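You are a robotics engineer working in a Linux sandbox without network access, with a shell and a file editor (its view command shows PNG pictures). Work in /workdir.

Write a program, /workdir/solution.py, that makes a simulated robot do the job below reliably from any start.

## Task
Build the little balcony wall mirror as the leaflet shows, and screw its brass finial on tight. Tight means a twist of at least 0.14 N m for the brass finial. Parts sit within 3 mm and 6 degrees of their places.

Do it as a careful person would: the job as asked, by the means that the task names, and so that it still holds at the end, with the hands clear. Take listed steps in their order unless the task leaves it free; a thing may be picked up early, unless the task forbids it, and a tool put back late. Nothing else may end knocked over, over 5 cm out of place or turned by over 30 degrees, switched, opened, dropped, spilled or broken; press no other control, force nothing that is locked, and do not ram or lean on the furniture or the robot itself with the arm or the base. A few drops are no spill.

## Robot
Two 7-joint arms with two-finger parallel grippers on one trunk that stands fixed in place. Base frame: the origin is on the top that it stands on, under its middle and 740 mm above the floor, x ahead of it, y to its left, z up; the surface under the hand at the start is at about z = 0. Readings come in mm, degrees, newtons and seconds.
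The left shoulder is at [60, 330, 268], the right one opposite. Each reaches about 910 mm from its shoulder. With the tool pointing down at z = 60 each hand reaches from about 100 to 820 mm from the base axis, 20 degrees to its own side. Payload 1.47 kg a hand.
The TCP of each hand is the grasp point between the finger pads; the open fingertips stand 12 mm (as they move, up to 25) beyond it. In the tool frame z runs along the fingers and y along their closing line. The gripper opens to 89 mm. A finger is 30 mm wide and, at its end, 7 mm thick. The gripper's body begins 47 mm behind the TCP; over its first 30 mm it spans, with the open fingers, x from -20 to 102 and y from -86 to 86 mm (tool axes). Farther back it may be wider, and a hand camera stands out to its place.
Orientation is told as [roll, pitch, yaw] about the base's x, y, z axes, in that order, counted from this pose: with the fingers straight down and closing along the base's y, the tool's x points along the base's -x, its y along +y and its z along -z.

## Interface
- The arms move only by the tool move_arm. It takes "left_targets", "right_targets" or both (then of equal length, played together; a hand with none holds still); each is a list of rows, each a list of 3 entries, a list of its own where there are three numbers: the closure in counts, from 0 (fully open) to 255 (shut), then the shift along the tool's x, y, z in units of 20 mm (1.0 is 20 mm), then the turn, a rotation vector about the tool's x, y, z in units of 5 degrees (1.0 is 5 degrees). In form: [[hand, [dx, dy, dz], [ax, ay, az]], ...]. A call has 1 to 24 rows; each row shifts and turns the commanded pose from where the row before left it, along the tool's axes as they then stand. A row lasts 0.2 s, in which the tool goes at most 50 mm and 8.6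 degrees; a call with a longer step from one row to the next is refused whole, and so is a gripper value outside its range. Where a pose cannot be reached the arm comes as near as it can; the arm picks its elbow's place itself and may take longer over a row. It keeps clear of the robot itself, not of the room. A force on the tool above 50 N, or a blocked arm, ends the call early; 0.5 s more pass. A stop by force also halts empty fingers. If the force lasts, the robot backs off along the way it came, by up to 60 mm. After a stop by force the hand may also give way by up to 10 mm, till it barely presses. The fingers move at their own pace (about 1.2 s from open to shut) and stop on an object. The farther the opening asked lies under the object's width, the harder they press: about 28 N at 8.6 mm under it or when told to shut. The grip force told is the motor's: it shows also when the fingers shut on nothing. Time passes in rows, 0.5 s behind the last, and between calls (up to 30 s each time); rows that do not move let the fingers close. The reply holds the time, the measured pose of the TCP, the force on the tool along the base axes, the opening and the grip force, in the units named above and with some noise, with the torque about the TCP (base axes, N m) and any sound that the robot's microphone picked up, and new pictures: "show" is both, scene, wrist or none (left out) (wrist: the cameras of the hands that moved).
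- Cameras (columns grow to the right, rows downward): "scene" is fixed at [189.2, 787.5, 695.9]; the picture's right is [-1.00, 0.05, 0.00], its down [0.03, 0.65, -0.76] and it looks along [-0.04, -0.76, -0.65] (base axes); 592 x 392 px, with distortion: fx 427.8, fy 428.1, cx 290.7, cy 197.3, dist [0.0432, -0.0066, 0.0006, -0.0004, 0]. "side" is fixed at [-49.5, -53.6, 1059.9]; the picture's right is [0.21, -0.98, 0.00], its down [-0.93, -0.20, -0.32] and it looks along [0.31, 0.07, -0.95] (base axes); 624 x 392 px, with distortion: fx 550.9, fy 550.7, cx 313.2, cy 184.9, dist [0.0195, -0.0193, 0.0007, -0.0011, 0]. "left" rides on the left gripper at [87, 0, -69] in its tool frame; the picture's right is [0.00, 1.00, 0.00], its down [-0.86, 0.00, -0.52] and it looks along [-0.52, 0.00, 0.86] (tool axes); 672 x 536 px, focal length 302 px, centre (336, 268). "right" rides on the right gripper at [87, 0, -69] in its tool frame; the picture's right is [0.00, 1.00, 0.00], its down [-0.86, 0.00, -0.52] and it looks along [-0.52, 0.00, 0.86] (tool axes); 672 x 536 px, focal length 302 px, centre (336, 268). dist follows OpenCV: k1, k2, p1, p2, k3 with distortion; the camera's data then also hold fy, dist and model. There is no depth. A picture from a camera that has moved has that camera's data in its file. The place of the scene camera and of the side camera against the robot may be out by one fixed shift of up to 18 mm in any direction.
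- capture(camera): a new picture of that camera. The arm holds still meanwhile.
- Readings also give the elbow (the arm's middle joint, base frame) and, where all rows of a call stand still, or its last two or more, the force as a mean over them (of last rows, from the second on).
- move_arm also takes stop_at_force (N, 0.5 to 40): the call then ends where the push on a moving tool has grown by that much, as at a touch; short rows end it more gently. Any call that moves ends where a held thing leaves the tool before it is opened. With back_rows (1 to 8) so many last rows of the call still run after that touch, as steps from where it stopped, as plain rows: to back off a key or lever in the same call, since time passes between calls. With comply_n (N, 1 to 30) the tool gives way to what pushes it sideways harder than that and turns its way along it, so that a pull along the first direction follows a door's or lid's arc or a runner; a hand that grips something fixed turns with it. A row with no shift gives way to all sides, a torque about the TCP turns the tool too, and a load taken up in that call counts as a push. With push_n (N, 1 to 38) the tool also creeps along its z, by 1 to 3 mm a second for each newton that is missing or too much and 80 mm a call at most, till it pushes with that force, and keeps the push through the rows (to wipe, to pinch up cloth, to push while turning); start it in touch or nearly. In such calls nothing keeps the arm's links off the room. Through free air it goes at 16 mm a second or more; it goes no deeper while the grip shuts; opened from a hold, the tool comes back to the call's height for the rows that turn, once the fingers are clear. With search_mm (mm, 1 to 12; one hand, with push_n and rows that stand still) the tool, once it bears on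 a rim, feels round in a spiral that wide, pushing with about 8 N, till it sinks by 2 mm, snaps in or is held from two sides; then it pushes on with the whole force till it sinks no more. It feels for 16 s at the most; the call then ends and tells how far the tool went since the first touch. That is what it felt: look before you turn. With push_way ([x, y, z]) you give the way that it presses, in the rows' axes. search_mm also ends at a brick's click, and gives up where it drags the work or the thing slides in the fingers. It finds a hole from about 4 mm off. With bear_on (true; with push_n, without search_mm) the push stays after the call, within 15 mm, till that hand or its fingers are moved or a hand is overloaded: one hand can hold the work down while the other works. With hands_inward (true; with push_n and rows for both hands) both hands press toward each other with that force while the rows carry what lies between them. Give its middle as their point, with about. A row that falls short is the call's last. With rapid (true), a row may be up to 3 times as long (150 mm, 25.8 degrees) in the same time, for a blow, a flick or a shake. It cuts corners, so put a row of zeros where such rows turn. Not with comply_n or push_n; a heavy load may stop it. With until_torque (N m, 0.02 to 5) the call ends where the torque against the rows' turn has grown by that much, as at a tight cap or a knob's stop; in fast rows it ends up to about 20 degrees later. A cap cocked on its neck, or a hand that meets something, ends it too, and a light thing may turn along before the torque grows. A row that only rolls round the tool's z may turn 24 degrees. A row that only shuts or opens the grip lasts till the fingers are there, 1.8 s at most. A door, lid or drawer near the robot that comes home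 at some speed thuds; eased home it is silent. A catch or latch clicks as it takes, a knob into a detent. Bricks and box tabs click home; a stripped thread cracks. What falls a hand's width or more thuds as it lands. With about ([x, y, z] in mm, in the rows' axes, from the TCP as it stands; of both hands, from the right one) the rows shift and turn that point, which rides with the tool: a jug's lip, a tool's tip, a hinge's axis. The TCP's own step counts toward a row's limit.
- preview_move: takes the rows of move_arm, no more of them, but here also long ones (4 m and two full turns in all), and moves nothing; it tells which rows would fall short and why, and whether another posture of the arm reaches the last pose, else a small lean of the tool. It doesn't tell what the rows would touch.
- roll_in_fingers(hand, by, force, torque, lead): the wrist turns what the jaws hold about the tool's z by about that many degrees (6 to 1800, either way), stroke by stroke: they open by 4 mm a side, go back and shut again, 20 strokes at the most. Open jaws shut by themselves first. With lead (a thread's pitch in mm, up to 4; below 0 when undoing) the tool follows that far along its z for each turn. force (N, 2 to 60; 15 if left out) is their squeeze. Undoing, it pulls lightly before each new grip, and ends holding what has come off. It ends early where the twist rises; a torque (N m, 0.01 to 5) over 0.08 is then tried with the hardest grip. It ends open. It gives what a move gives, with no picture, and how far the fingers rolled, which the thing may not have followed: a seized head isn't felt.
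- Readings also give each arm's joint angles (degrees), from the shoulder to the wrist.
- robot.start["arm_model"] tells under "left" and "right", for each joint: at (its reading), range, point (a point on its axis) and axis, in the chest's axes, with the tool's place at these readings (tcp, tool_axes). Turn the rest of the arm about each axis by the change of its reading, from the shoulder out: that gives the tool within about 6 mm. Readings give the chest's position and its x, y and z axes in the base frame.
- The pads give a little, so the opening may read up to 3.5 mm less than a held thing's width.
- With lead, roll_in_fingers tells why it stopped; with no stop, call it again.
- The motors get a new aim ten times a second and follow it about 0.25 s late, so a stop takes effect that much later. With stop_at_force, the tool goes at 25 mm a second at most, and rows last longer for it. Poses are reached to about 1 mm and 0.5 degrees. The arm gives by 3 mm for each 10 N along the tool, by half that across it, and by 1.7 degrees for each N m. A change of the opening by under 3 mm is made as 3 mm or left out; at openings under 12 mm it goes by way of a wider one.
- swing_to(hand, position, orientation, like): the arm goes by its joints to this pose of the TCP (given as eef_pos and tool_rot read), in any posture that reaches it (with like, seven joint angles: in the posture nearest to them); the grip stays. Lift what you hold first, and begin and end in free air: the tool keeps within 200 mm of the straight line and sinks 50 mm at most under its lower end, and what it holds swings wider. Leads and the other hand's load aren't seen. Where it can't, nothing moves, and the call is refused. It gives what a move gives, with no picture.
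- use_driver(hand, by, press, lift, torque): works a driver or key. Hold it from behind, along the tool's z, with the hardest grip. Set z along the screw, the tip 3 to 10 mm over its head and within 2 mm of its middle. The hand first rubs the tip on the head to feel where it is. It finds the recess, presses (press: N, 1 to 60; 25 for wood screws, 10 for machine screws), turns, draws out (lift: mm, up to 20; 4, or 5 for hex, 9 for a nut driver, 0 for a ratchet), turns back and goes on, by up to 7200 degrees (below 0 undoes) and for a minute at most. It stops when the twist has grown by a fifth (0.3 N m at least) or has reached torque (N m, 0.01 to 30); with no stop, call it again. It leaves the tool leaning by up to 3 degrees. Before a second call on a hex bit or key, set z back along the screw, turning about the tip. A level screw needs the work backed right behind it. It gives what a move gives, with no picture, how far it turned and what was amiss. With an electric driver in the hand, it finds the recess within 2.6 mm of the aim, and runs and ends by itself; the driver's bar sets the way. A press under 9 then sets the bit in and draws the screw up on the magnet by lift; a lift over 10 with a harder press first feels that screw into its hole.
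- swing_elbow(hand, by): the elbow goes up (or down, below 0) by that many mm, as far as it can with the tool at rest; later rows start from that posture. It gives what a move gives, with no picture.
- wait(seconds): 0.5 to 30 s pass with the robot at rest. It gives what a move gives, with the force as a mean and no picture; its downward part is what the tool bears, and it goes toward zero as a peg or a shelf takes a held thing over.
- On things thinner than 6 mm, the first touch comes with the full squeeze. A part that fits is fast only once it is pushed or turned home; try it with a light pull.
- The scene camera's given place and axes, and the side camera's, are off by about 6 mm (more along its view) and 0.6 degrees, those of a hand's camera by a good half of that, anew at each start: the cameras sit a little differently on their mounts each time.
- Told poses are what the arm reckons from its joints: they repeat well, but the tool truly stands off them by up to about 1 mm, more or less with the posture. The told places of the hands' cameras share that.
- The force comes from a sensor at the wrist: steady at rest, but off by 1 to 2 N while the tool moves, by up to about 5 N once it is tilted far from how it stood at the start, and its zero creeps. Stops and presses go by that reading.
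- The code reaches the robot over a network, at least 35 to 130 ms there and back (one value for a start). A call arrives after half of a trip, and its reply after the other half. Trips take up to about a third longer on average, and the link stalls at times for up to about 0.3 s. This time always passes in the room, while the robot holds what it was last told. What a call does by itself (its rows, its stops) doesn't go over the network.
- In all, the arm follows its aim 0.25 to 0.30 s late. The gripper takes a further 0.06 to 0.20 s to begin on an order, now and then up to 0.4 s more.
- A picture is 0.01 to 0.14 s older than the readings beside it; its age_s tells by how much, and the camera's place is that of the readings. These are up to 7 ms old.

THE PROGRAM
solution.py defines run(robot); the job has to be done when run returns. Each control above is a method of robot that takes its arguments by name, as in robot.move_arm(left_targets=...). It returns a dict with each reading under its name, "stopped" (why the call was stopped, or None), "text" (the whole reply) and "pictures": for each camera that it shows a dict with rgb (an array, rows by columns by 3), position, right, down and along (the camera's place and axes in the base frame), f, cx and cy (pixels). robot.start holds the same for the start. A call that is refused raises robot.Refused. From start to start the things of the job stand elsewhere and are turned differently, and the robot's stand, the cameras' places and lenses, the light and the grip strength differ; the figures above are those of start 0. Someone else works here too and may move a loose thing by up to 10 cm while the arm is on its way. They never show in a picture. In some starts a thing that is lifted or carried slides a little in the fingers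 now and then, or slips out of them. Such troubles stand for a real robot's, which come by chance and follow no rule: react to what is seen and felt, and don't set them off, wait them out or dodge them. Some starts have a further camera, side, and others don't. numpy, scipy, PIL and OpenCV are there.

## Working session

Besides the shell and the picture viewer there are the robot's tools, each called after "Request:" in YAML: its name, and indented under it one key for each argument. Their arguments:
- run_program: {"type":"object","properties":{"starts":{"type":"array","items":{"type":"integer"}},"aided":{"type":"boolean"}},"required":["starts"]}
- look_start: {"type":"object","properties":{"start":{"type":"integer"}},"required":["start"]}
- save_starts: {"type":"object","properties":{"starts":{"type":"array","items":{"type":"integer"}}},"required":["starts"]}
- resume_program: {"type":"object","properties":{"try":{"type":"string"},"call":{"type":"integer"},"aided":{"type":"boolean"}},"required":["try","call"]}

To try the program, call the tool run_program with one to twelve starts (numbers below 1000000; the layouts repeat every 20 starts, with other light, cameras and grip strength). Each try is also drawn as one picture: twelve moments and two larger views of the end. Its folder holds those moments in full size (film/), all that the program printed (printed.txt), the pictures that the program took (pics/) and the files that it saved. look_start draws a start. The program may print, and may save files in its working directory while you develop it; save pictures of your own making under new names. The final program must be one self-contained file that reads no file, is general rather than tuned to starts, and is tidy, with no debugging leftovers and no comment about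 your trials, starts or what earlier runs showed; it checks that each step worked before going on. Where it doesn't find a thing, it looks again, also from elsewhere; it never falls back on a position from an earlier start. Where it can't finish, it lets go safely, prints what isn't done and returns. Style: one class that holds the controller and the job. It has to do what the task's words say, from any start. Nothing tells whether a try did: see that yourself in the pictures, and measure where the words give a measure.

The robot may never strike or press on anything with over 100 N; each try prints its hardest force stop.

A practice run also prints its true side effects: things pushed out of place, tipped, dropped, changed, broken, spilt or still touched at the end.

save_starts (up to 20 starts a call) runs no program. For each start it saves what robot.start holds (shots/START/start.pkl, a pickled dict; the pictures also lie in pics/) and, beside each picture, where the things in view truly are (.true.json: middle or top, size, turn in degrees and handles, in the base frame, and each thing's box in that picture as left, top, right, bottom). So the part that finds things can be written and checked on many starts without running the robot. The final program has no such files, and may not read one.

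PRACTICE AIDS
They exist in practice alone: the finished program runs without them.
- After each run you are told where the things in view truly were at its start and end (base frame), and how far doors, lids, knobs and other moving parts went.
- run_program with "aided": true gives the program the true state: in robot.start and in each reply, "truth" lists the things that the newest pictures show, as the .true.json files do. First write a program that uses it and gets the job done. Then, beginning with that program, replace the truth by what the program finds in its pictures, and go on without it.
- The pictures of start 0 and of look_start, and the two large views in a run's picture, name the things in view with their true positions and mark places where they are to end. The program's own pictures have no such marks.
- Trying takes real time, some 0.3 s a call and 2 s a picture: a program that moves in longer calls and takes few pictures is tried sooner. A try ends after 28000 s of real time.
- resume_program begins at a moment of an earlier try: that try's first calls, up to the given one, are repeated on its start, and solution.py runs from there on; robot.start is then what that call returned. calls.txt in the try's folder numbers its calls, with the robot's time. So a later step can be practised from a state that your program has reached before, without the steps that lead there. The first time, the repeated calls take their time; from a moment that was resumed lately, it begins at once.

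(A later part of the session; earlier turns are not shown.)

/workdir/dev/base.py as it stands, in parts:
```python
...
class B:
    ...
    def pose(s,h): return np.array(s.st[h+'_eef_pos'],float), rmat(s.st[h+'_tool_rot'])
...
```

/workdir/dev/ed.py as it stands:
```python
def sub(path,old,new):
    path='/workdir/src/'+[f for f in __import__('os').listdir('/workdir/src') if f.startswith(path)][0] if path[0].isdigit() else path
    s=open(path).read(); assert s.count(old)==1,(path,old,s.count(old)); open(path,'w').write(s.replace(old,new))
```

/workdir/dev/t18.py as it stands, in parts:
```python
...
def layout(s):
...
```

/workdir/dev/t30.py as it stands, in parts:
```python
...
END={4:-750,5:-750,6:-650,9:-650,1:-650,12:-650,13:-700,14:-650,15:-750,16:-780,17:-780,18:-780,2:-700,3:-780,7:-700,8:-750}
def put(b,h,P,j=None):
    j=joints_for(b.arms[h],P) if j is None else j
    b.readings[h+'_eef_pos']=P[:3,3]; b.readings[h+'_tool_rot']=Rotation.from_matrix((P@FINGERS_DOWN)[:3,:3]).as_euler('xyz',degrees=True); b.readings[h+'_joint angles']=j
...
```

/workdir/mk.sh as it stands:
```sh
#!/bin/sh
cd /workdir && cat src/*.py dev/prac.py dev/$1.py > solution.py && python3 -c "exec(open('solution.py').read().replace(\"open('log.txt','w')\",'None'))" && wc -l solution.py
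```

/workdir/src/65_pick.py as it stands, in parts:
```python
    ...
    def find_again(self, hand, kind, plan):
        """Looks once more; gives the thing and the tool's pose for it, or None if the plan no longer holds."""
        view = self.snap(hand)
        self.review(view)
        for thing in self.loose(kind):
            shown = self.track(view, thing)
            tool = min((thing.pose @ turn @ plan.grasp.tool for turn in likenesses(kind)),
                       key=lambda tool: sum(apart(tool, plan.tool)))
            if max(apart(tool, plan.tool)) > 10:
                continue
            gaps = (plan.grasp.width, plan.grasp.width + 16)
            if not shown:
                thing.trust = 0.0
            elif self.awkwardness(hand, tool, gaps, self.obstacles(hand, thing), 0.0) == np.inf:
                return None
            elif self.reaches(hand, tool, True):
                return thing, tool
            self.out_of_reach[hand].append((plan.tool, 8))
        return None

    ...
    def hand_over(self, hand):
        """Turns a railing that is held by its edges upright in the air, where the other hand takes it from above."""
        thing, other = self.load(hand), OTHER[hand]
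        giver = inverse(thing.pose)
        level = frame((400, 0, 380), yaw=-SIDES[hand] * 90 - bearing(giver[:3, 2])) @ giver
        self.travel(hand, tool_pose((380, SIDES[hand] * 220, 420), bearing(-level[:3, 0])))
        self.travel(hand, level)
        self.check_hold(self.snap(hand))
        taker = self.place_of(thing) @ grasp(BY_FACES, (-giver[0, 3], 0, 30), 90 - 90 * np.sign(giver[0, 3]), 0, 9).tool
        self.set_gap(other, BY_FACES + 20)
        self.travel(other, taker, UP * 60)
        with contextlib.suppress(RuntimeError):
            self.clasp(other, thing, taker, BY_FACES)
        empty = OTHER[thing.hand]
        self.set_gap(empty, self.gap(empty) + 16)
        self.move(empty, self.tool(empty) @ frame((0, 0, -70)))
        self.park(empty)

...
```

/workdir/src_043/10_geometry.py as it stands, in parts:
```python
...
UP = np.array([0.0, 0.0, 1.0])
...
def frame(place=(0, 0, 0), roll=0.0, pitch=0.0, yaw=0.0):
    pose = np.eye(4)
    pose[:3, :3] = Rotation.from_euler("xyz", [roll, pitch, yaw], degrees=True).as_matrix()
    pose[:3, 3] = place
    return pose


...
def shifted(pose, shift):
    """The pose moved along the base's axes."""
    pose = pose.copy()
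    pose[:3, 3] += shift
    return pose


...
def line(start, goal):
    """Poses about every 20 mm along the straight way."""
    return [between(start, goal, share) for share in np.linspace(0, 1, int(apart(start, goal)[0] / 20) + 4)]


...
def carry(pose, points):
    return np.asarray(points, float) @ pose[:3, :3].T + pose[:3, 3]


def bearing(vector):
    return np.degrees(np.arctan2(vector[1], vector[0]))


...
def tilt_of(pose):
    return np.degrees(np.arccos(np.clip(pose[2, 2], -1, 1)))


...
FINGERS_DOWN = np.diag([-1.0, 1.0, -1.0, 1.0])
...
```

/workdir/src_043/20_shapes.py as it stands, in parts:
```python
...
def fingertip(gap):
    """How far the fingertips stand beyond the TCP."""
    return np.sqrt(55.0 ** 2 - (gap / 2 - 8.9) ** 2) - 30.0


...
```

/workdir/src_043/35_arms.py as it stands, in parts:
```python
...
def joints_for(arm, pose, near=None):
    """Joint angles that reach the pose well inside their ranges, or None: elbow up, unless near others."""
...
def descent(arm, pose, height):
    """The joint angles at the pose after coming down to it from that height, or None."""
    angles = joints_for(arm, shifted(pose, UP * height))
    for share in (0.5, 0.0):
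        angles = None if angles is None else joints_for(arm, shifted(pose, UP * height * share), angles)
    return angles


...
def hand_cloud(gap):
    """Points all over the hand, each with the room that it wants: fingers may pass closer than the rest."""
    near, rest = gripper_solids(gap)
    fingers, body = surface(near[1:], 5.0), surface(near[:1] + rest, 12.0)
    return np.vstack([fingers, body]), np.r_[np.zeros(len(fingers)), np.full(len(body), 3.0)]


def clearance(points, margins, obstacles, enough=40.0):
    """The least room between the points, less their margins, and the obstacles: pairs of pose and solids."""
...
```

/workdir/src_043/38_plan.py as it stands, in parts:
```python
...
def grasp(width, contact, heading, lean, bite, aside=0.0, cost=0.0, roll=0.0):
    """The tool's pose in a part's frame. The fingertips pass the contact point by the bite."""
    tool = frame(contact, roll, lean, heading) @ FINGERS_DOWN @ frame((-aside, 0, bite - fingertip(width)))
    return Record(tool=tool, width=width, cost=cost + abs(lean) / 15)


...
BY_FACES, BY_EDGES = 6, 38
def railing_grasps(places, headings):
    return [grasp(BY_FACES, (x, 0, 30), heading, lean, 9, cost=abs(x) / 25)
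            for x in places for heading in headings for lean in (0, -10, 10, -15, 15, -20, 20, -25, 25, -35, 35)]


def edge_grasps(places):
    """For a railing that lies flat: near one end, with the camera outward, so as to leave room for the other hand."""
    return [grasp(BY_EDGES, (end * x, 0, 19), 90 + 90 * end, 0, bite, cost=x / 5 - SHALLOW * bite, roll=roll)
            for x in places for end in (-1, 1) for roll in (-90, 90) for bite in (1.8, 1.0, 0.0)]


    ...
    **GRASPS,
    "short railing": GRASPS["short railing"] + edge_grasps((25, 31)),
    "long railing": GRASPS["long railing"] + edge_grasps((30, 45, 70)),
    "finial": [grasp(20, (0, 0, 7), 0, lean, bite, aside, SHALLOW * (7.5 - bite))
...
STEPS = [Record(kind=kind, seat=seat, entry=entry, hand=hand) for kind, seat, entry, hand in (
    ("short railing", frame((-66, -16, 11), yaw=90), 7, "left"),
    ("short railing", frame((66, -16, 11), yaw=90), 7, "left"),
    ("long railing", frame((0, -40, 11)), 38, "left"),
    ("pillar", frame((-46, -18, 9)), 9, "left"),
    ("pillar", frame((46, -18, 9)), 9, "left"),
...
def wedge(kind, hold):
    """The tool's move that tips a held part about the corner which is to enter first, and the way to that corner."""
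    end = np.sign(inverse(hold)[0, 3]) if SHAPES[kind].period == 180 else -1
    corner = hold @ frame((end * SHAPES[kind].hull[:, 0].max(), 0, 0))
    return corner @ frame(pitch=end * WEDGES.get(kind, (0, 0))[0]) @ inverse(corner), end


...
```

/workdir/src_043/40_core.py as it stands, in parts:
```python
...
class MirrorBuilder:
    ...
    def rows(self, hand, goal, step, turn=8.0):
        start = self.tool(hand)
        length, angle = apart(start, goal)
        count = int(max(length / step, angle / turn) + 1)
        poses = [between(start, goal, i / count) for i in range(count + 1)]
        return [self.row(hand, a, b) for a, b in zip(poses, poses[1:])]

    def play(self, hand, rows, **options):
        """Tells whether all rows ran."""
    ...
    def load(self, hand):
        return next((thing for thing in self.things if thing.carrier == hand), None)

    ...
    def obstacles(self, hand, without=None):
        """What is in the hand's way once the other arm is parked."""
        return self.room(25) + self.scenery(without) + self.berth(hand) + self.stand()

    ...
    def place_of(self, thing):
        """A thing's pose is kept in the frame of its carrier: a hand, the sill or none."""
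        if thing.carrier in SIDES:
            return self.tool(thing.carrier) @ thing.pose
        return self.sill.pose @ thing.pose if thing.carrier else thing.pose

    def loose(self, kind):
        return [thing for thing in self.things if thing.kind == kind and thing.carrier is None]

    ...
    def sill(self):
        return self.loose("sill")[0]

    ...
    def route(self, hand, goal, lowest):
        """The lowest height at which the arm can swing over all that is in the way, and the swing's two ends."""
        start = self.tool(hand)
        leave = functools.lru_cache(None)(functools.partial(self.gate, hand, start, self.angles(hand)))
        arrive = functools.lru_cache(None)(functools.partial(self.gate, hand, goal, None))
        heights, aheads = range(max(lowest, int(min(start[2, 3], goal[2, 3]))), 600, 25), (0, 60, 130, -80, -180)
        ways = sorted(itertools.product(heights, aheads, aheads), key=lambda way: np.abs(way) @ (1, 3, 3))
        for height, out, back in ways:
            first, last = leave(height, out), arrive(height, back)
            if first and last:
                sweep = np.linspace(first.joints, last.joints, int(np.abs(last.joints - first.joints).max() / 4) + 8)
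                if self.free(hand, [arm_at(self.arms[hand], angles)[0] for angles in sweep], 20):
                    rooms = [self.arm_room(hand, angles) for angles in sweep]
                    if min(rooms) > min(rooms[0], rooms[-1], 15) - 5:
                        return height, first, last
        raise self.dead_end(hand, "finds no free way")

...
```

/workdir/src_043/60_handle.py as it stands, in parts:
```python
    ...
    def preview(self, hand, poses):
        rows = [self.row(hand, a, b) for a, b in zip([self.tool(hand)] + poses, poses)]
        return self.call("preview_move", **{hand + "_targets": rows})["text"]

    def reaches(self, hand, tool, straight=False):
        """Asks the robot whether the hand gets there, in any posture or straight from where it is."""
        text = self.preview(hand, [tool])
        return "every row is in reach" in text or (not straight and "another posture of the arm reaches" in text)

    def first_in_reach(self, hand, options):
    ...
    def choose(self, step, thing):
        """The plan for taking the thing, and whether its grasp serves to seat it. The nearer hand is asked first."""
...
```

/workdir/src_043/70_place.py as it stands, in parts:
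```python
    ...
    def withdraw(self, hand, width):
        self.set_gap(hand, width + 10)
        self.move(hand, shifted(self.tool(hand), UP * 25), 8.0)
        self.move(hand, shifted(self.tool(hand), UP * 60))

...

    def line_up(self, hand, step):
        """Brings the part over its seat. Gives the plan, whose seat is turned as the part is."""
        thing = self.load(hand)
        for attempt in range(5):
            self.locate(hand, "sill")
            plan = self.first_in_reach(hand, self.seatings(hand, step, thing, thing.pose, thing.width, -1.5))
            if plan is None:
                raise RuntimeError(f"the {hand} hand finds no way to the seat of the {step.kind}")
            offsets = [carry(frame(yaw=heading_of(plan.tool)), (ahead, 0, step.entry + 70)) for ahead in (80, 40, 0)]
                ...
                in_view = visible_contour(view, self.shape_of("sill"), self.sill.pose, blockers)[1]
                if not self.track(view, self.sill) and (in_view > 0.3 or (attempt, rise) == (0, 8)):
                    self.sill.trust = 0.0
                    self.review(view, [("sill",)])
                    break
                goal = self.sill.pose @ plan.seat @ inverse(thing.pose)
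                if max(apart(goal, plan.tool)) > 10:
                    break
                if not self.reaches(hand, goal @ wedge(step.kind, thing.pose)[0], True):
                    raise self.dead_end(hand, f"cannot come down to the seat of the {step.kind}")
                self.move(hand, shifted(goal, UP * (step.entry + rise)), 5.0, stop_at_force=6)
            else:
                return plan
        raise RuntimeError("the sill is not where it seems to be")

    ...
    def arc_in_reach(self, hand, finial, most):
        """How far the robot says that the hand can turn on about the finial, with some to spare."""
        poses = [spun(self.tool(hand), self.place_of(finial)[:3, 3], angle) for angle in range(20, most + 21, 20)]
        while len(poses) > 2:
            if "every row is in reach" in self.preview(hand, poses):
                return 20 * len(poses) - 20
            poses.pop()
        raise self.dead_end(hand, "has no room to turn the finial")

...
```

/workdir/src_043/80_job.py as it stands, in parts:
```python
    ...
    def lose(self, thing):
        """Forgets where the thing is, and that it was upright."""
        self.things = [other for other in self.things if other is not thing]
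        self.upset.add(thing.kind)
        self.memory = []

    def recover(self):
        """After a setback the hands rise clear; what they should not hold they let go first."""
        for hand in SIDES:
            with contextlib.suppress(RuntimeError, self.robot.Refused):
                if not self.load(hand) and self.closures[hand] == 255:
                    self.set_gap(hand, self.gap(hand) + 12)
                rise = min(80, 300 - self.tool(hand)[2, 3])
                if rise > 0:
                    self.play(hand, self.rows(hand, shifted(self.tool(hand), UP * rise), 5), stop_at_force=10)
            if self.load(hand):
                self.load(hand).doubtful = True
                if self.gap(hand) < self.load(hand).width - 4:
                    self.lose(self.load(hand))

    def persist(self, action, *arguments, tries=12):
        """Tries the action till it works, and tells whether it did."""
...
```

```bash
cd /workdir && cat src/50_look.py; sed -n 1,103p src/10_geometry.py
```

```text
    # ------------------------------------------------------------ looking

    def snap(self, hand):
        picture = self.call("capture", camera=hand)["pictures"][hand]
        if self.mounts[hand] is None:
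            camera = pose_of(picture["position"], [picture[name] for name in ("right", "down", "along")])
            self.mounts[hand] = inverse(self.tool(hand)) @ camera
        if len(self.casts[hand]) < 7:
            self.casts[hand].append(colour_gains(picture["rgb"]))
        image = np.float32(picture["rgb"] * np.median(self.casts[hand], axis=0))
        return Record(image=cv2.GaussianBlur(image, (0, 0), 0.6), camera=self.tool(hand) @ self.mounts[hand],
                      focal=picture["f"], centre=np.array([picture["cx"], picture["cy"]]),
                      hand=hand, tool=self.tool(hand), gap=self.gap(hand))

    def shape_of(self, kind):
        """The sill is looked for together with what is built on it."""
        riders = [(part.pose, SHAPES[part.kind]) for part in self.things if part.carrier == kind]
        return with_riders(SHAPES[kind], riders)

    def blockers(self, view, without=()):
        """What may hide a thing in the picture."""
        things = [thing for thing in self.things if thing.trust > TRUSTED and thing.kind not in TRAYS
                  and not any(thing is other or thing.carrier == other.kind for other in without)]
        return [(view.tool, gripper_solids(view.gap)[0])] + self.solids_of(things)

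    def floor_at(self, point):
        trays = [thing for thing in self.things if thing.kind in TRAYS]
        inside = any(distance(carry(inverse(tray.pose), [(*point[:2], 2)]), SHAPES[tray.kind].solids[0])[0] < 0
                     for tray in trays)
        return 5.0 if inside else 0.0

    def settled(self, kind, pose):
        """The nearest pose in which the thing rests on the table or on a tray."""
        pose, posture = max(itertools.product([pose @ turn for turn in likenesses(kind)], POSTURES[kind]),
                            key=lambda pair: round(pair[0][2, :3] @ pair[1][2, :3], 5))
        rest = frame(yaw=bearing((pose @ inverse(posture))[:3, 0])) @ posture
        middle = carry(pose, SHAPES[kind].middle)
        floor = self.floor_at(middle) if kind in GRASPS else 0.0
        return shifted(rest, np.r_[(middle - carry(rest, SHAPES[kind].middle))[:2], floor])

    def refit(self, view, kind, pose, blockers):
        guess = self.settled(kind, pose)
        middle = frame(carry(guess, SHAPES[kind].middle))
        return fit(view, self.shape_of(kind), guess, middle, (4, 4, 1, 0.3, 0.3, 4), blockers)

    def track(self, view, thing):
        """Fits a resting thing where it was last seen. Tells whether the picture shows it there."""
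        model, blockers = SHAPES[thing.kind], self.blockers(view, [thing])
        result = self.refit(view, thing.kind, thing.pose, blockers)
        close = detail(view, thing.kind, thing.pose) > CLOSE.get(thing.kind, 0) and result.seen > 0.6
        if result.seen < (0.15 if thing.kind == "sill" else 0.5) or not (close or result.match > thing.trust - 0.2):
            return False
        if thing.kind in ("short railing", "canopy") and result.match > TRUSTED:
            middle = frame(carry(result.pose, model.middle))
            rival = self.refit(view, thing.kind, middle @ frame(yaw=180) @ inverse(middle) @ result.pose, blockers)
            thing.lead += (result.match - rival.match) * (detail(view, thing.kind, thing.pose) / 40) ** 2
            if thing.lead < 0:
                result, thing.lead = rival, -thing.lead
        unmoved = thing.trust > TRUSTED and result.match > GLIMPSED and norm(result.change[:3]) < 2
        if thing.kind in self.upset and unmoved:
            result.match = max(result.match, TRUSTED + 0.01)
        thing.trust = result.match if close else max(thing.trust, result.match)
        if result.match > TRUSTED:
            thing.pose, thing.close = result.pose, close
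        return result.match > TRUSTED

    def spot(self, view, family):
        """All things of this family that the picture seems to show."""
        earlier = sum(FAMILIES[:FAMILIES.index(family)], ())
        known = [thing for thing in self.things if thing.trust > TRUSTED and thing.kind not in TRAYS
                 and (thing.carrier in SIDES or (thing.carrier or thing.kind) in earlier)]
        masks = [(view.tool, gripper_solids(view.gap)[0])] + self.solids_of(known)
        covered = silhouette(view, masks + (self.robot_parts(view.hand) if "pillar" in earlier else []))
        blockers, found = self.blockers(view, sum(map(self.loose, family), [])), []
        for kind in family:
            postures = POSTURES[kind] if kind in self.upset else POSTURES[kind][:1]
            for sighting in sightings(view, kind, self.shape_of(kind), postures, covered, blockers):
                result = self.refit(view, kind, sighting.pose, blockers)
                enough = 0.75 if kind in TRAYS else max(TRUSTED, FOUND - sighting.score)
                if result.seen > enough and result.match > enough and detail(view, kind, result.pose) > 14:
                    found.append(Record(kind=kind, pose=result.pose, carrier=None, trust=result.match, lead=0.0,
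                                        close=detail(view, kind, result.pose) > CLOSE.get(kind, 0)))
        return found

    def ambiguous(self, kind):
        """A thing that has been upset may lie in several ways, and two short railings look like a long one."""
        return kind in self.upset or kind in RAILINGS

    def merit(self, thing, rivals):
        """How well the recent pictures bear the thing out. Railings that surely stand are judged by their ends."""
        model, total = SHAPES[thing.kind], thing.trust
        for view in self.memory if self.ambiguous(thing.kind) and thing.trust > TRUSTED else ():
            result = fit(view, model, thing.pose, frame(carry(thing.pose, model.middle)), (1, 1, 0.5, 0.3, 0.3, 2),
                         self.blockers(view, rivals), (3, 2, 2))
            proof = result.match if thing.kind in self.upset else np.sum(result.ends - 0.6) * (result.match > TRUSTED)
            total += proof * result.seen * min(1, detail(view, thing.kind, thing.pose) / 40) ** 2
        return total

    def review(self, view, families=FAMILIES):
        """Brings the loose things up to date with the picture, and adds those that are missing."""
        self.memory = [view] + [other for other in self.memory if max(apart(view.camera, other.camera)) > 10][:6]
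        for family in families:
            loose = sum(map(self.loose, family), [])
            wanted = {kind: 1 + (kind in PAIRS) - sum(thing.kind == kind for thing in self.things if thing.carrier)
                      for kind in family}
            doubts = [self.track(view, thing) and thing.close and self.ambiguous(thing.kind) for thing in loose]
            if len(loose) < sum(wanted.values()) or any(doubts) or any(thing.trust < SURE for thing in loose):
                candidates = distinct(loose + self.spot(view, family))
                for thing in candidates:
                    thing.merit = self.merit(thing, loose)
                rest = [thing for thing in self.things if thing.kind not in family or thing.carrier]
                self.things = rest + list(best_company(candidates, wanted))

    def can_look_from(self, hand, pose):
        angles = None if self.barred(hand, pose) else joints_for(self.arms[hand], pose)
        return angles is not None and self.arm_room(hand, angles) > 15 and self.free(hand, [pose], 25, 15)

    def look_from(self, hand, pose, families=FAMILIES):
        self.park(OTHER[hand])
        self.travel(hand, pose)
        view = self.snap(hand)
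        self.review(view, families)
        return view

    def inspect(self, hand, thing, reach=250):
        """Looks at the thing from near by, with whichever hand can. Yields a picture from each side in turn."""
        for turn, lean, side in itertools.product((0, 45, -45, 90, -90, 180), (-25, 0, 25), (hand, OTHER[hand])):
            middle = carry(self.place_of(thing), SHAPES[thing.kind].middle)
            pose = viewpoint(middle, reach, 180 + turn, lean)
            view = Record(camera=pose @ self.mounts[side])
            others = self.solids_of(other for other in self.things
                                    if other is not thing and not other.carrier == thing.carrier == "sill")
            if (not self.load(side) and self.can_look_from(side, pose)
                    and in_sight(view, middle[None] + 10 * UP, others + self.robot_parts(side), 3.0)[0]):
                self.park(OTHER[side])
                if self.reaches(side, pose):
                    yield self.look_from(side, pose)

    def locate(self, hand, kind):
        """The surest loose thing of this kind; while there is none, both hands go round their lookouts."""
        for side, number in [(side, n) for side in (hand, OTHER[hand]) for n in range(len(LOOKOUTS))] + [(None, 0)]:
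            trusted = [thing for thing in self.loose(kind) if thing.trust > TRUSTED]
            if trusted:
                return max(trusted, key=lambda thing: thing.trust)
            if number == 3:
                self.upset.add(kind)
            if side and not self.barred(side, lookout(side, number)):
                self.look_from(side, lookout(side, number))
        raise RuntimeError(f"the {kind} is nowhere to be seen")

    def survey(self, hand):
        """Finds how the hand's camera truly sits, from pictures of the sill taken all round, and what they show."""
        model, centre = self.shape_of("sill"), frame((0, 0, 50))
        views = [self.look_from(hand, lookout(hand, number), FAMILIES[:2])
                 for number in ((0, 1, 2) if hand == "right" else (1,))]
        if hand == "right":
            self.table_end = min(map(table_end, views))
        self.locate(hand, "leaflet")
        self.locate(hand, "sill")
        way = bearing(self.sill.pose[:3, 3] - self.arms[hand].points[0])
        shots = []
        for turn, reach, lean in ((50, 330, 20), (115, 370, 0), (180, 310, 25), (245, 370, 0), (310, 330, 20)):
            pose = viewpoint(carry(self.sill.pose, centre[:3, 3]), reach, way - SIDES[hand] * turn, lean)
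            if not self.can_look_from(hand, pose):
                continue
            view = self.look_from(hand, pose, FAMILIES[:2])
            views.append(view)
            result = fit(view, model, self.sill.pose, self.sill.pose @ centre, (8, 8, 8, 2, 2, 4),
                         self.blockers(view, [self.sill]), (10, 6, 4, 3, 2, 2))
            if result.match > TRUSTED and result.seen > 0.5:
                shots.append((view.camera, inverse(view.camera) @ result.pose @ centre))
        rest = self.settled("sill", self.sill.pose) @ centre

        def misses(changes):
            back = inverse(rest @ twist(changes[6:]))
            errors = [untwist(back @ camera @ twist(changes[:6]) @ seen) / (0.5, 0.5, 1, 0.3, 0.3, 0.15)
                      for camera, seen in shots]
            return np.concatenate(errors + [changes / (3, 3, 3, 0.4, 0.4, 0.4, 99, 99, 0.3, 0.05, 0.05, 99)])

        answer = least_squares(misses, np.zeros(12))
        if len(shots) < 3 or np.abs(answer.fun).max() > 5:
            raise RuntimeError(f"the {hand} camera's pictures of the sill disagree")
        self.mounts[hand] = self.mounts[hand] @ twist(answer.x[:6])
        self.sill.pose = rest @ twist(answer.x[6:]) @ inverse(centre)
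        for view in views:
            view.camera = view.camera @ twist(answer.x[:6])
            self.review(view)

"""Builds the balcony wall mirror: short railings, long railing, pillars, canopy, dome, finial.

Lengths are in mm and angles in degrees. A pose is a 4 x 4 matrix in the base frame.
Every thing is found by fitting its shape to the pictures of the hand cameras.
"""
import contextlib
import functools
import itertools
from types import SimpleNamespace as Record

import cv2
import numpy as np
from scipy.optimize import least_squares
from scipy.spatial.transform import Rotation

inverse = np.linalg.inv
norm = np.linalg.norm
UP = np.array([0.0, 0.0, 1.0])


# ---------------------------------------------------------------- poses

def frame(place=(0, 0, 0), roll=0.0, pitch=0.0, yaw=0.0):
    pose = np.eye(4)
    pose[:3, :3] = Rotation.from_euler("xyz", [roll, pitch, yaw], degrees=True).as_matrix()
    pose[:3, 3] = place
    return pose


def pose_of(place, axes):
    pose = frame(place)
    pose[:3, :3] = Rotation.from_matrix(np.transpose(axes)).as_matrix()
    return pose


def twist(vector):
    """The pose given by a shift and a rotation vector."""
    pose = np.eye(4)
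    pose[:3, :3] = cv2.Rodrigues(np.radians(np.asarray(vector[3:6], float)))[0]
    pose[:3, 3] = vector[:3]
    return pose


def untwist(pose):
    return np.r_[pose[:3, 3], Rotation.from_matrix(pose[:3, :3]).as_rotvec(degrees=True)]


def shifted(pose, shift):
    """The pose moved along the base's axes."""
    pose = pose.copy()
    pose[:3, 3] += shift
    return pose


def spun(pose, centre, angle):
    """The pose turned clockwise about the upright through the centre."""
    return frame(centre, yaw=-angle) @ shifted(pose, -centre)


def between(start, goal, share):
    pose = start @ twist(untwist(inverse(start) @ goal) * [0, 0, 0, share, share, share])
    return shifted(pose, share * (goal[:3, 3] - start[:3, 3]))


def line(start, goal):
    """Poses about every 20 mm along the straight way."""
    return [between(start, goal, share) for share in np.linspace(0, 1, int(apart(start, goal)[0] / 20) + 4)]


def apart(one, other):
    """Distance and angle between two poses."""
    step = untwist(inverse(one) @ other)
    return norm(step[:3]), norm(step[3:])


def carry(pose, points):
    return np.asarray(points, float) @ pose[:3, :3].T + pose[:3, 3]


def bearing(vector):
    return np.degrees(np.arctan2(vector[1], vector[0]))


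def wrapped(angle):
    return (angle + 180) % 360 - 180


def tilt_of(pose):
    return np.degrees(np.arccos(np.clip(pose[2, 2], -1, 1)))


def heading_of(tool):
    return bearing(tool[:3, 1]) - 90


FINGERS_DOWN = np.diag([-1.0, 1.0, -1.0, 1.0])


def tool_pose(place, heading, lean=0.0):
    """The hand camera looks toward the heading; a lean above 0 raises the camera's side."""
    return frame(place, 0, lean, heading) @ FINGERS_DOWN
```

```bash
cd /workdir && cp -r src src_046 && cat > /tmp/e1.py <<'EOF'
exec(open('/workdir/dev/ed.py').read())
sub('38','''    return [grasp(BY_FACES, (x, 0, 30), heading, lean, 9, cost=abs(x) / 25)
''','''    """As deep as the lower corner of the fingers allows, which has to stay above the tray's ribs and the sill."""
    return [grasp(BY_FACES, (x, 0, 30), heading, lean, 16 - abs(lean) / 8, cost=abs(x) / 25)
''')
sub('38','''GRASPS["short railing"] + edge_grasps((25, 31)),''','''GRASPS["short railing"] + railing_grasps((-31, 16, 31), (0, 180)) + edge_grasps((25, 31)),''')
sub('38','''GRASPS["long railing"] + edge_grasps((30, 45, 70)),''','''GRASPS["long railing"] + railing_grasps((-72, 72), (0,)) + edge_grasps((30, 45, 70)),''')
sub('40','''        heights, aheads = range(''','''        allowed = functools.lru_cache(None)(lambda *way: self.follows(hand, line(start, leave(*way).pose)[::-2][::-1]))
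        heights, aheads = range(''')
sub('40','''rooms[-1], 15) - 5:''','''rooms[-1], 15) - 5 and allowed(height, out):''')
sub('60','''    def reaches(self, hand, tool, straight=False):
        """Asks the robot whether the hand gets there, in any posture or straight from where it is."""
        text = self.preview(hand, [tool])
        return "every row is in reach" in text or (not straight and "another posture of the arm reaches" in text)
''','''    def follows(self, hand, poses):
        """Asks the robot whether the hand gets straight from where it is through all these poses."""
        return "every row is in reach" in self.preview(hand, poses)

    def reaches(self, hand, tool):
        """Asks the robot whether the hand gets there in any posture."""
        text = self.preview(hand, [tool])
        return "every row is in reach" in text or "another posture of the arm reaches" in text
''')
sub('65','self.reaches(hand, tool, True)','self.follows(hand, [tool])')
sub('70','self.reaches(hand, goal @ wedge(step.kind, thing.pose)[0], True)','self.follows(hand, [goal @ wedge(step.kind, thing.pose)[0]])')
sub('70','''if "every row is in reach" in self.preview(hand, poses):''','''if self.follows(hand, poses):''')
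sub('70','''    def line_up(self, hand, step):''','''    def let_go(self, hand):
        """Sets the held part down on whatever lies straight under it."""
        thing, tool = self.load(hand), self.tool(hand)
        self.play(hand, self.rows(hand, shifted(tool, -UP * tool[2, 3]), 5), stop_at_force=4)
        self.lose(thing)
        self.withdraw(hand, thing.width)

    def line_up(self, hand, step):''')
sub('80','''            if self.load(hand):
                self.persist(self.set_aside, hand, tries=3)
''','''            for action in (self.set_aside, self.set_aside, self.let_go):
                if self.load(hand):
                    self.persist(action, hand, tries=1)
''')
sub('65','''        taker = self.place_of(thing) @ grasp(BY_FACES, (-giver[0, 3], 0, 30), 90 - 90 * np.sign(giver[0, 3]), 0, 9).tool
''','''        far_end = grasp(BY_FACES, (-giver[0, 3], 0, 30), 90 - 90 * np.sign(giver[0, 3]), 0, 16)
        taker = self.place_of(thing) @ far_end.tool
''')
EOF
python3 /tmp/e1.py; awk 'length>120' src/*.py; sed -n 1,30p dev/t18.py
(timeout 500 python3 dev/t30.py 0,1,2,3,4,5,6,7,8,9 > /tmp/new_a.txt 2>&1 &  timeout 500 python3 dev/t30.py 10,11,12,13,14,15,16,17,18,19 > /tmp/new_b.txt 2>&1; wait); cut -c1-90 /tmp/new_a.txt /tmp/new_b.txt
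```

```text
exec(open('/workdir/dev/lib2.py').read())
exec('KIND='+open('/workdir/dev/lib.py').read().split('KIND=')[1].split('def loadview')[0])
import json
np.set_printoptions(precision=0)
def layout(s):
    st=pickle.load(open(f'/workdir/shots/{s}/start.pkl','rb')); b=MirrorBuilder(Record(start=st)); seen=set()
    for f in glob.glob(f'/workdir/shots/{s}/pics/*.true.json'):
        for t in json.load(open(f))['things']:
            key=(t['name'],tuple(t['centre']))
            if key in seen: continue
            seen.add(key); k,T=truepose(t); b.things.append(Record(kind=k,pose=T,carrier=None,trust=1,lead=0,close=True))
    for t in b.things:
        if t.kind in GRASPS: t.pose=b.settled(t.kind,t.pose)
    if not b.loose('leaflet'): b.things.append(Record(kind='leaflet',pose=frame((450,-250,0),yaw=-90)@frame(roll=58),carrier=None,trust=1,lead=0))
    for h in SIDES:
        P=tool_pose((PARK[0],SIDES[h]*PARK[1],PARK[2]),180); b.readings[h+'_eef_pos']=P[:3,3]; b.readings[h+'_tool_rot']=[0,0,180]; b.readings[h+'_joint angles']=joints_for(b.arms[h],P)
    b.reaches=lambda *a:True
    return b
PARK=(400,560,480)
if __name__=='__main__':
  for s in map(int,sys.argv[1].split(',')):
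    b=layout(s); out=[]; t0=time.time()
    for st in STEPS[:7]:
        th=b.loose(st.kind)[0]; o=''
        for h in (st.hand,OTHER[st.hand]):
            p=b.plan_grasp(h,th,GRASPS[st.kind],lambda c:b.seatings(h,st,inverse(c.tool),c.width,th))
            o+=h[0]+('%.0f/%.0f'%(p.cost,np.degrees(np.arcsin(p.tool[2,0]))) if p else '--')+' '
            if p and p.cost<7: break
        out.append(o.ljust(14)); th.carrier='sill'; th.pose=st.seat
    print(s,'|'.join(out),'%.0fs'%(time.time()-t0),flush=True)
Traceback (most recent call last):
  File "/workdir/dev/t30.py", line 41, in <module>
    print(s,walk(b,int(sys.argv[2]) if len(sys.argv)>2 else 0),flush=True)
            ~~~~^^^^^^^^^^^^^^^^^^^^^^^^^^^^^^^^^^^^^^^^^^^^^^
  File "/workdir/dev/t30.py", line 27, in walk
    o+='%s%s%.0f'%(h[0],'' if direct else '*',p.cost)+go(b,h,shifted(p.tool,UP*110))
                                                      ~~^^^^^^^^^^^^^^^^^^^^^^^^^^^^
  File "/workdir/dev/t30.py", line 9, in go
    try: z,f,l=b.route(h,G,0)
               ~~~~~~~^^^^^^^
  File "all_src", line 1114, in route
  File "all_src", line 1105, in <lambda>
  File "all_src", line 1370, in follows
  File "all_src", line 1366, in preview
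  File "all_src", line 972, in call
AttributeError: 'types.SimpleNamespace' object has no attribute 'preview_move'
Traceback (most recent call last):
  File "/workdir/dev/t30.py", line 41, in <module>
    print(s,walk(b,int(sys.argv[2]) if len(sys.argv)>2 else 0),flush=True)
            ~~~~^^^^^^^^^^^^^^^^^^^^^^^^^^^^^^^^^^^^^^^^^^^^^^
  File "/workdir/dev/t30.py", line 27, in walk
    o+='%s%s%.0f'%(h[0],'' if direct else '*',p.cost)+go(b,h,shifted(p.tool,UP*110))
                                                      ~~^^^^^^^^^^^^^^^^^^^^^^^^^^^^
  File "/workdir/dev/t30.py", line 9, in go
    try: z,f,l=b.route(h,G,0)
               ~~~~~~~^^^^^^^
  File "all_src", line 1114, in route
  File "all_src", line 1105, in <lambda>
  File "all_src", line 1370, in follows
  File "all_src", line 1366, in preview
  File "all_src", line 972, in call
AttributeError: 'types.SimpleNamespace' object has no attribute 'preview_move'
```

```bash
cd /workdir && sed -i 's/b.reaches=lambda \*a:True/b.reaches=b.follows=lambda *a:True/' dev/t18.py
(timeout 500 python3 dev/t30.py 0,1,2,3,4,5,6,7,8,9 > /tmp/new_a.txt 2>&1 &  timeout 500 python3 dev/t30.py 10,11,12,13,14,15,16,17,18,19 > /tmp/new_b.txt 2>&1; wait); cut -c1-90 /tmp/new_a.txt /tmp/new_b.txt
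```

```text
0 l5> |l8> |l6> |l2> |l2> |r3> |l9> |r*35[1 [152, -14, 10] t90]> l*20[0 [460, 128, 4] t28]
1 l5> |l7> |l5> |l3> |l3> |r1> |l19> |l*33[0 [168, 4, 10] t90]> l*21[0 [513, 254, 4] t28]>
2 l5> |l7> |l6> |l2> |l4> |r3> |r17(139+0+60)>(104+60+0) |l*27[0 [416, 280, 10] t90]> l*20
3 l6> |r9> |l5> |l2> |l3> |r3> |r17> |r*21[0 [327, -564, 5] t30]> r8a220>   21s
4 l6> |l12> |l5> |l3> |l2> |r3> |r17> |l12a220>   16s
5 l6> |l*7[0 [340, 550, 0] t0]> l4> |l6> |l3> |l3> |r2> |r17> |l11a220>   23s
6 l6> |l9> |l6> |l2> |l3> |r2> |l7> |l*18[0 [400, 202, 5] t30]> l7a220>   19s
7 l5> |l8> |l5> |l2> |l2> |r2> |l6> |r*39[0 [160, 16, 10] t90]>(106+60+0) l*20[0 [164, 7, 
8 l9> |l*6[0 [440, 250, 0] t0]> l7> |l6> |l6> |l3> |r3> |l8> |r*37[0 [340, -514, 10] t90]>
9 l5> |l7> |l5> |l2> |l2> |r2> |l26> |l*32[0 [394, 198, 10] t90]>(179+60+0) l*17[0 [387, 1
10 l5> |l8> |l5> |l2> |l2> |r2> |l8> |l*32[0 [380, 104, 10] t90]> l*17[0 [373, 116, 5] t30
11 l6> |l10> |l6> |l2> |l3> |r2> |l7> |l*32[0 [468, 166, 10] t90]> l*18[0 [473, 196, 5] t3
12 l5> |l7> |l7> |l4> |l4> |r3> |r14>(102+60+0) |l*21[0 [420, 322, 4] t28]> l9a215>   31s
13 l5> |l7> |l6> |l2> |l3> |r2> |l7> |l*20[0 [493, 184, 4] t28]> l7a220>   19s
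14 l5> |l*6[0 [460, 250, 0] t0]> l4> |l6> |l3> |l4> |r1> |l8> |l*29[0 [428, 296, 10] t90]>
   NOWAY left [258. 371. 119.] nan [370. -67. 127.] -189 [ 52.  13.   0. 118.   0.  49.  4
Traceback (most recent call last):
  File "/workdir/dev/t30.py", line 41, in <module>
    print(s,walk(b,int(sys.argv[2]) if len(sys.argv)>2 else 0),flush=True)
            ~~~~^^^^^^^^^^^^^^^^^^^^^^^^^^^^^^^^^^^^^^^^^^^^^^
  File "/workdir/dev/t30.py", line 24, in walk
    try: p,direct=b.choose(st,th); h=p.hand
                  ~~~~~~~~^^^^^^^
  File "all_src", line 1490, in choose
  File "all_src", line 1481, in plan_grasp
  File "all_src", line 1481, in <genexpr>
  File "all_src", line 906, in cheapest_first
  File "all_src", line 1467, in worked_out
  File "all_src", line 897, in best_of
  File "all_src", line 906, in cheapest_first
  File "all_src", line 1390, in rated
  File "all_src", line 1358, in awkwardness
  File "all_src", line 1021, in barred
  File "all_src", line 1021, in <genexpr>
  File "all_src", line 72, in apart
ValueError: matmul: Input operand 1 does not have enough dimensions (has 0, gufunc core wi
```

```bash
cd /workdir && cat > dev/t63.py <<'EOF'
exec(open("/workdir/dev/t30.py").read().split("\nif __name__")[0])
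for s in map(int,sys.argv[1].split(',')):
    b=layout(s); b.table_end=END.get(s,-700); b.park=lambda h:None
    for i,st in enumerate(STEPS[:3]):
        th=b.loose(st.kind)[0]; t0=time.time()
        p,direct=b.choose(st,th); q=p.sequels[0]; h=p.hand
        def room(tool,gaps):
            return [round(clearance(carry(tool,hand_cloud(g)[0]),hand_cloud(g)[1],b.obstacles(h,th),20),1) for g in gaps]
        g=p.grasp.tool; tip=carry(g,(0,0,fingertip(6)))
        print(s,i,h,direct,'cost %.1f seq %.1f'%(p.cost,q.cost),'tip',tip.round(0),'lean %.0f'%tilt_of(g@FINGERS_DOWN),'room',room(p.tool,(6,22)),room(q.tool,(6,16)),joints_for(b.arms[h],shifted(p.tool,UP*75)),descent(b.arms[h],p.tool,110),'%.1fs'%(time.time()-t0))
        th.carrier='sill'; th.pose=st.seat
EOF
python3 dev/t63.py 0,4,8,11,15
```

```text
0 0 left True cost 5.4 seq 1.2 tip [-16.   0.  15.] lean 10 room [np.float64(9.9), np.float64(9.9)] [np.float64(5.9), np.float64(5.6)] [-24. -42.  -3. 170.   8.  56.  58.] [-20. -24.  -6. 175.  12.  34.  53.] 0.4s
0 1 left True cost 8.4 seq 1.4 tip [-21.   0.  16.] lean 15 room [np.float64(5.6), np.float64(5.6)] [np.float64(5.5), np.float64(5.2)] [ -5. -50.  -5. 175.  13.  58.  74.] [-44. -39.  48. 176.  59.  52.  40.] 2.0s
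0 2 left True cost 5.9 seq 2.2 tip [-29.   0.  15.] lean 10 room [np.float64(12.9), np.float64(12.6)] [np.float64(5.9), np.float64(5.6)] [-10. -30.  -5. 163.  10.  49.  69.] [ -6. -14.  -7. 167.  16.  30.  62.] 0.7s
4 0 left True cost 6.2 seq 2.7 tip [-16.   0.  15.] lean 10 room [np.float64(11.1), np.float64(11.1)] [np.float64(5.9), np.float64(5.6)] [ -7. -35.  -4. 167.   9.  50.  73.] [ -2. -18.  -7. 171.  15.  30.  67.] 1.4s
4 1 left True cost 12.5 seq 6.5 tip [-21.  -0.  16.] lean 15 room [np.float64(6.5), np.float64(6.5)] [np.float64(5.5), np.float64(5.2)] [ 13. -36.  -7. 169.  15.  47. -94.] [  22.  -19.  -13.  172.   25.   26. -104.] 2.0s
4 2 left True cost 5.0 seq 2.2 tip [-29.   0.  15.] lean 10 room [np.float64(12.9), np.float64(12.6)] [np.float64(5.9), np.float64(5.6)] [ 18. -17.   4. 153. -11.  48. -62.] [ 15.  -4.   4. 156. -18.  32. -56.] 0.7s
8 0 left True cost 8.6 seq 3.6 tip [-5.  0. 18.] lean 25 room [np.float64(12.0), np.float64(11.7)] [np.float64(5.0), np.float64(4.7)] [-43. -56.  11. 176.  29.  78.  41.] [-88. -80.  74. 176.  76. 106.   6.] 2.6s
8 1 left False cost 6.4 seq 2.6 tip [31.  0. 14.] lean 0 room [np.float64(7.9), np.float64(7.9)] [np.float64(14.0), np.float64(13.7)] [ 40. -52.   0. 176.   0.  57. 130.] [ -7. -60.  71. 176.  68.  61.  87.] 3.5s
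8 2 left True cost 6.3 seq 2.2 tip [-29.   0.  15.] lean 10 room [np.float64(12.9), np.float64(12.6)] [np.float64(5.9), np.float64(5.6)] [ 26. -37.   4. 167.  -8.  55. -56.] [ 22. -21.   6. 172. -12.  34. -52.] 1.2s
11 0 left True cost 5.7 seq 2.2 tip [-19.   0.  15.] lean 10 room [np.float64(12.9), np.float64(12.6)] [np.float64(5.9), np.float64(5.6)] [-19. -34.  -4. 166.   8.  54.  52.] [-15. -18.  -5. 170.  12.  34.  47.] 0.8s
11 1 left True cost 9.9 seq 3.5 tip [-21.   0.  16.] lean 15 room [np.float64(6.3), np.float64(6.3)] [np.float64(5.5), np.float64(5.2)] [ -2. -44.  -5. 172.  13.  57.  65.] [ -5. -26.   3. 176.  27.  37.  53.] 2.0s
11 2 left True cost 5.9 seq 2.5 tip [-29.   0.  15.] lean 10 room [np.float64(12.9), np.float64(12.6)] [np.float64(5.9), np.float64(5.6)] [ -5. -25.  -4. 160.  10.  49.  63.] [ -1. -11.  -6. 164.  16.  31.  57.] 0.7s
15 0 left True cost 6.4 seq 0.9 tip [-25.   0.  14.] lean 0 room [np.float64(3.7), np.float64(3.7)] [np.float64(7.0), np.float64(6.7)] None [ 38. -67. -74. 176. -72.  69. 134.] 1.4s
15 1 left True cost 8.0 seq 1.4 tip [-21.   0.  16.] lean 15 room [np.float64(6.1), np.float64(6.1)] [np.float64(5.5), np.float64(5.2)] [ -5. -52.   8. 176.  26.  56.  85.] [-42. -48.  61. 176.  73.  58.  53.] 0.9s
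15 2 left True cost 5.6 seq 2.2 tip [-29.   0.  15.] lean 10 room [np.float64(12.9), np.float64(12.6)] [np.float64(5.9), np.float64(5.6)] [ 13. -25.   4. 159.  -9.  50. -57.] [ 10. -10.   5. 163. -15.  32. -51.] 0.7s
```

```bash
cd /workdir && cat > /tmp/e2.py <<'EOF'
exec(open('/workdir/dev/ed.py').read())
sub('38','''    """As deep as the lower corner of the fingers allows, which has to stay above the tray's ribs and the sill."""
    return [grasp(BY_FACES, (x, 0, 30), heading, lean, 16 - abs(lean) / 8, cost=abs(x) / 25)
            for x in places for heading in headings for lean in (0, -10, 10, -15, 15, -20, 20, -25, 25, -35, 35)]
''','''    """Best is as deep as the fingers' lower corner allows, which has to stay above the tray's ribs and the sill."""
    return [grasp(BY_FACES, (x, 0, 30), heading, lean, bite, cost=cost + abs(x) / 25)
            for x in places for heading in headings for lean in (0, -10, 10, -15, 15, -20, 20, -25, 25, -35, 35)
            for bite, cost in ((15.5 - abs(lean) / 8, 0), (9, 6))]
''')
EOF
python3 /tmp/e2.py; awk 'length>120' src/*.py
sed -i 's/def put(b,h,P,j=None):/def put(b,h,P,j=None):\n    if j is None and joints_for(b.arms[h],P) is None: j=b.angles(h)/' dev/t30.py
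(timeout 550 python3 dev/t30.py 0,1,2,3,4,5,6,7,8,9 > /tmp/new_a.txt 2>&1 &  timeout 550 python3 dev/t30.py 10,11,12,13,14,15,16,17,18,19 > /tmp/new_b.txt 2>&1; wait); cut -c1-70 /tmp/new_a.txt /tmp/new_b.txt;  cat /tmp/new_a.txt /tmp/new_b.txt | awk '{printf "%s ",$NF}'
cat > dev/t64.py <<'EOF'
exec(open("/workdir/dev/t30.py").read().split("\nif __name__")[0])
b=layout(15); b.table_end=-750; b.park=lambda h:None
th=min(b.loose('short railing'),key=lambda t:t.pose[1,3]); 
for yaw in (123,-57):
    th.pose=frame((264,-42,0),yaw=yaw); print(b.sill.pose[:3,3],bearing(b.sill.pose[:3,0]))
    b.things=[t for t in b.things if t.kind!='short railing' or t is th]
    t0=time.time()
    try: p,d=b.choose(STEPS[0],th); print(p.hand,d,p.cost,p.grasp.tool[:3,3],time.time()-t0)
    except RuntimeError as e: print(e,time.time()-t0); b.things.append(th)
EOF
python3 dev/t64.py
```

```text
0 l5> |l8> |l6> |l2> |l2> |r3> |l9> |r*35[1 [152, -14, 10] t90]> l*20[
1 l4> |l6> |l5> |l3> |l3> |r1> |l19> |l*33[0 [168, 4, 10] t90]> l*21[0
2 l5> |l7> |l6> |l2> |l4> |r3> |r17(139+0+60)>(104+60+0) |l*27[0 [416,
3 l5> |r9> |l5> |l2> |l3> |r3> |r17> |r*21[0 [327, -564, 5] t30]> r8a2
4 l6> |l12> |l5> |l3> |l2> |r3> |r17> |l12a220>   17s
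5 l6> |l*7[0 [340, 550, 0] t0]> l4> |l6> |l3> |l3> |r2> |r17> |l11a220
6 l5> |l9> |l6> |l2> |l3> |r2> |l7> |l*18[0 [400, 202, 5] t30]> l7a220
7 l5> |l7> |l5> |l2> |l2> |r2> |l6> |r*39[0 [160, 16, 10] t90]>(106+60
8 l8> |l*6[0 [440, 250, 0] t0]> l7> |l6> |l6> |l3> |r3> |l8> |r*37[0 [
9 l5> |l7> |l5> |l2> |l2> |r2> |l26> |l*32[0 [394, 198, 10] t90]>(179+
10 l5> |l8> |l5> |l2> |l2> |r2> |l8> |l*32[0 [380, 104, 10] t90]> l*17
11 l5> |l10> |l6> |l2> |l3> |r2> |l7> |l*32[0 [468, 166, 10] t90]> l*1
12 l5> |l7> |l6> |l4> |l4> |r3> |r14>(102+60+0) |l*21[0 [420, 322, 4] 
13 l5> |l7> |l5> |l2> |l3> |r2> |l7> |l*20[0 [493, 184, 4] t28]> l7a22
14 l5> |l*6[0 [460, 250, 0] t0]> l4> |l5> |l3> |l4> |r1> |l8> |l*29[0 
15 l6> |l8> |l5> |l4> |l2> |r3> |r20> |r*33[0 [172, -24, 10] t90]> l*1
16 l7> |l*4[0 [400, 340, 0] t0]> l9> |l5> |l1> |l2> |r3> |r19> |r*37[0
17 l5> |l7> |l6> |l2> |l2> |r2> |r17> |r*40[0 [312, -574, 10] t90]> r*
18 l5> |l7> |l5> |l2> |l2> |r3> |l12> |r*20(137+0+60)[0 [327, -564, 5]
19 l5> |l7> |l5> |l2> |l2> |r2> |l10> |r*38[0 [332, -494, 10] t90]> r*
25s 23s 25s 21s 17s 25s 21s 30s 41s 24s 24s 25s 27s 19s 33s 23s 33s 24s 23s 26s [340.   5.   0.] 81.0
right False 5.5985895281943545 [33. -0. 40.] 1.214247226715088
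[340.   5.   0.] 81.0
right True 10.578511323692048 [-29.   0.  41.] 2.0194551944732666
```

```bash
cd /workdir && ./mk.sh run_a
```

```text
2031 solution.py
```

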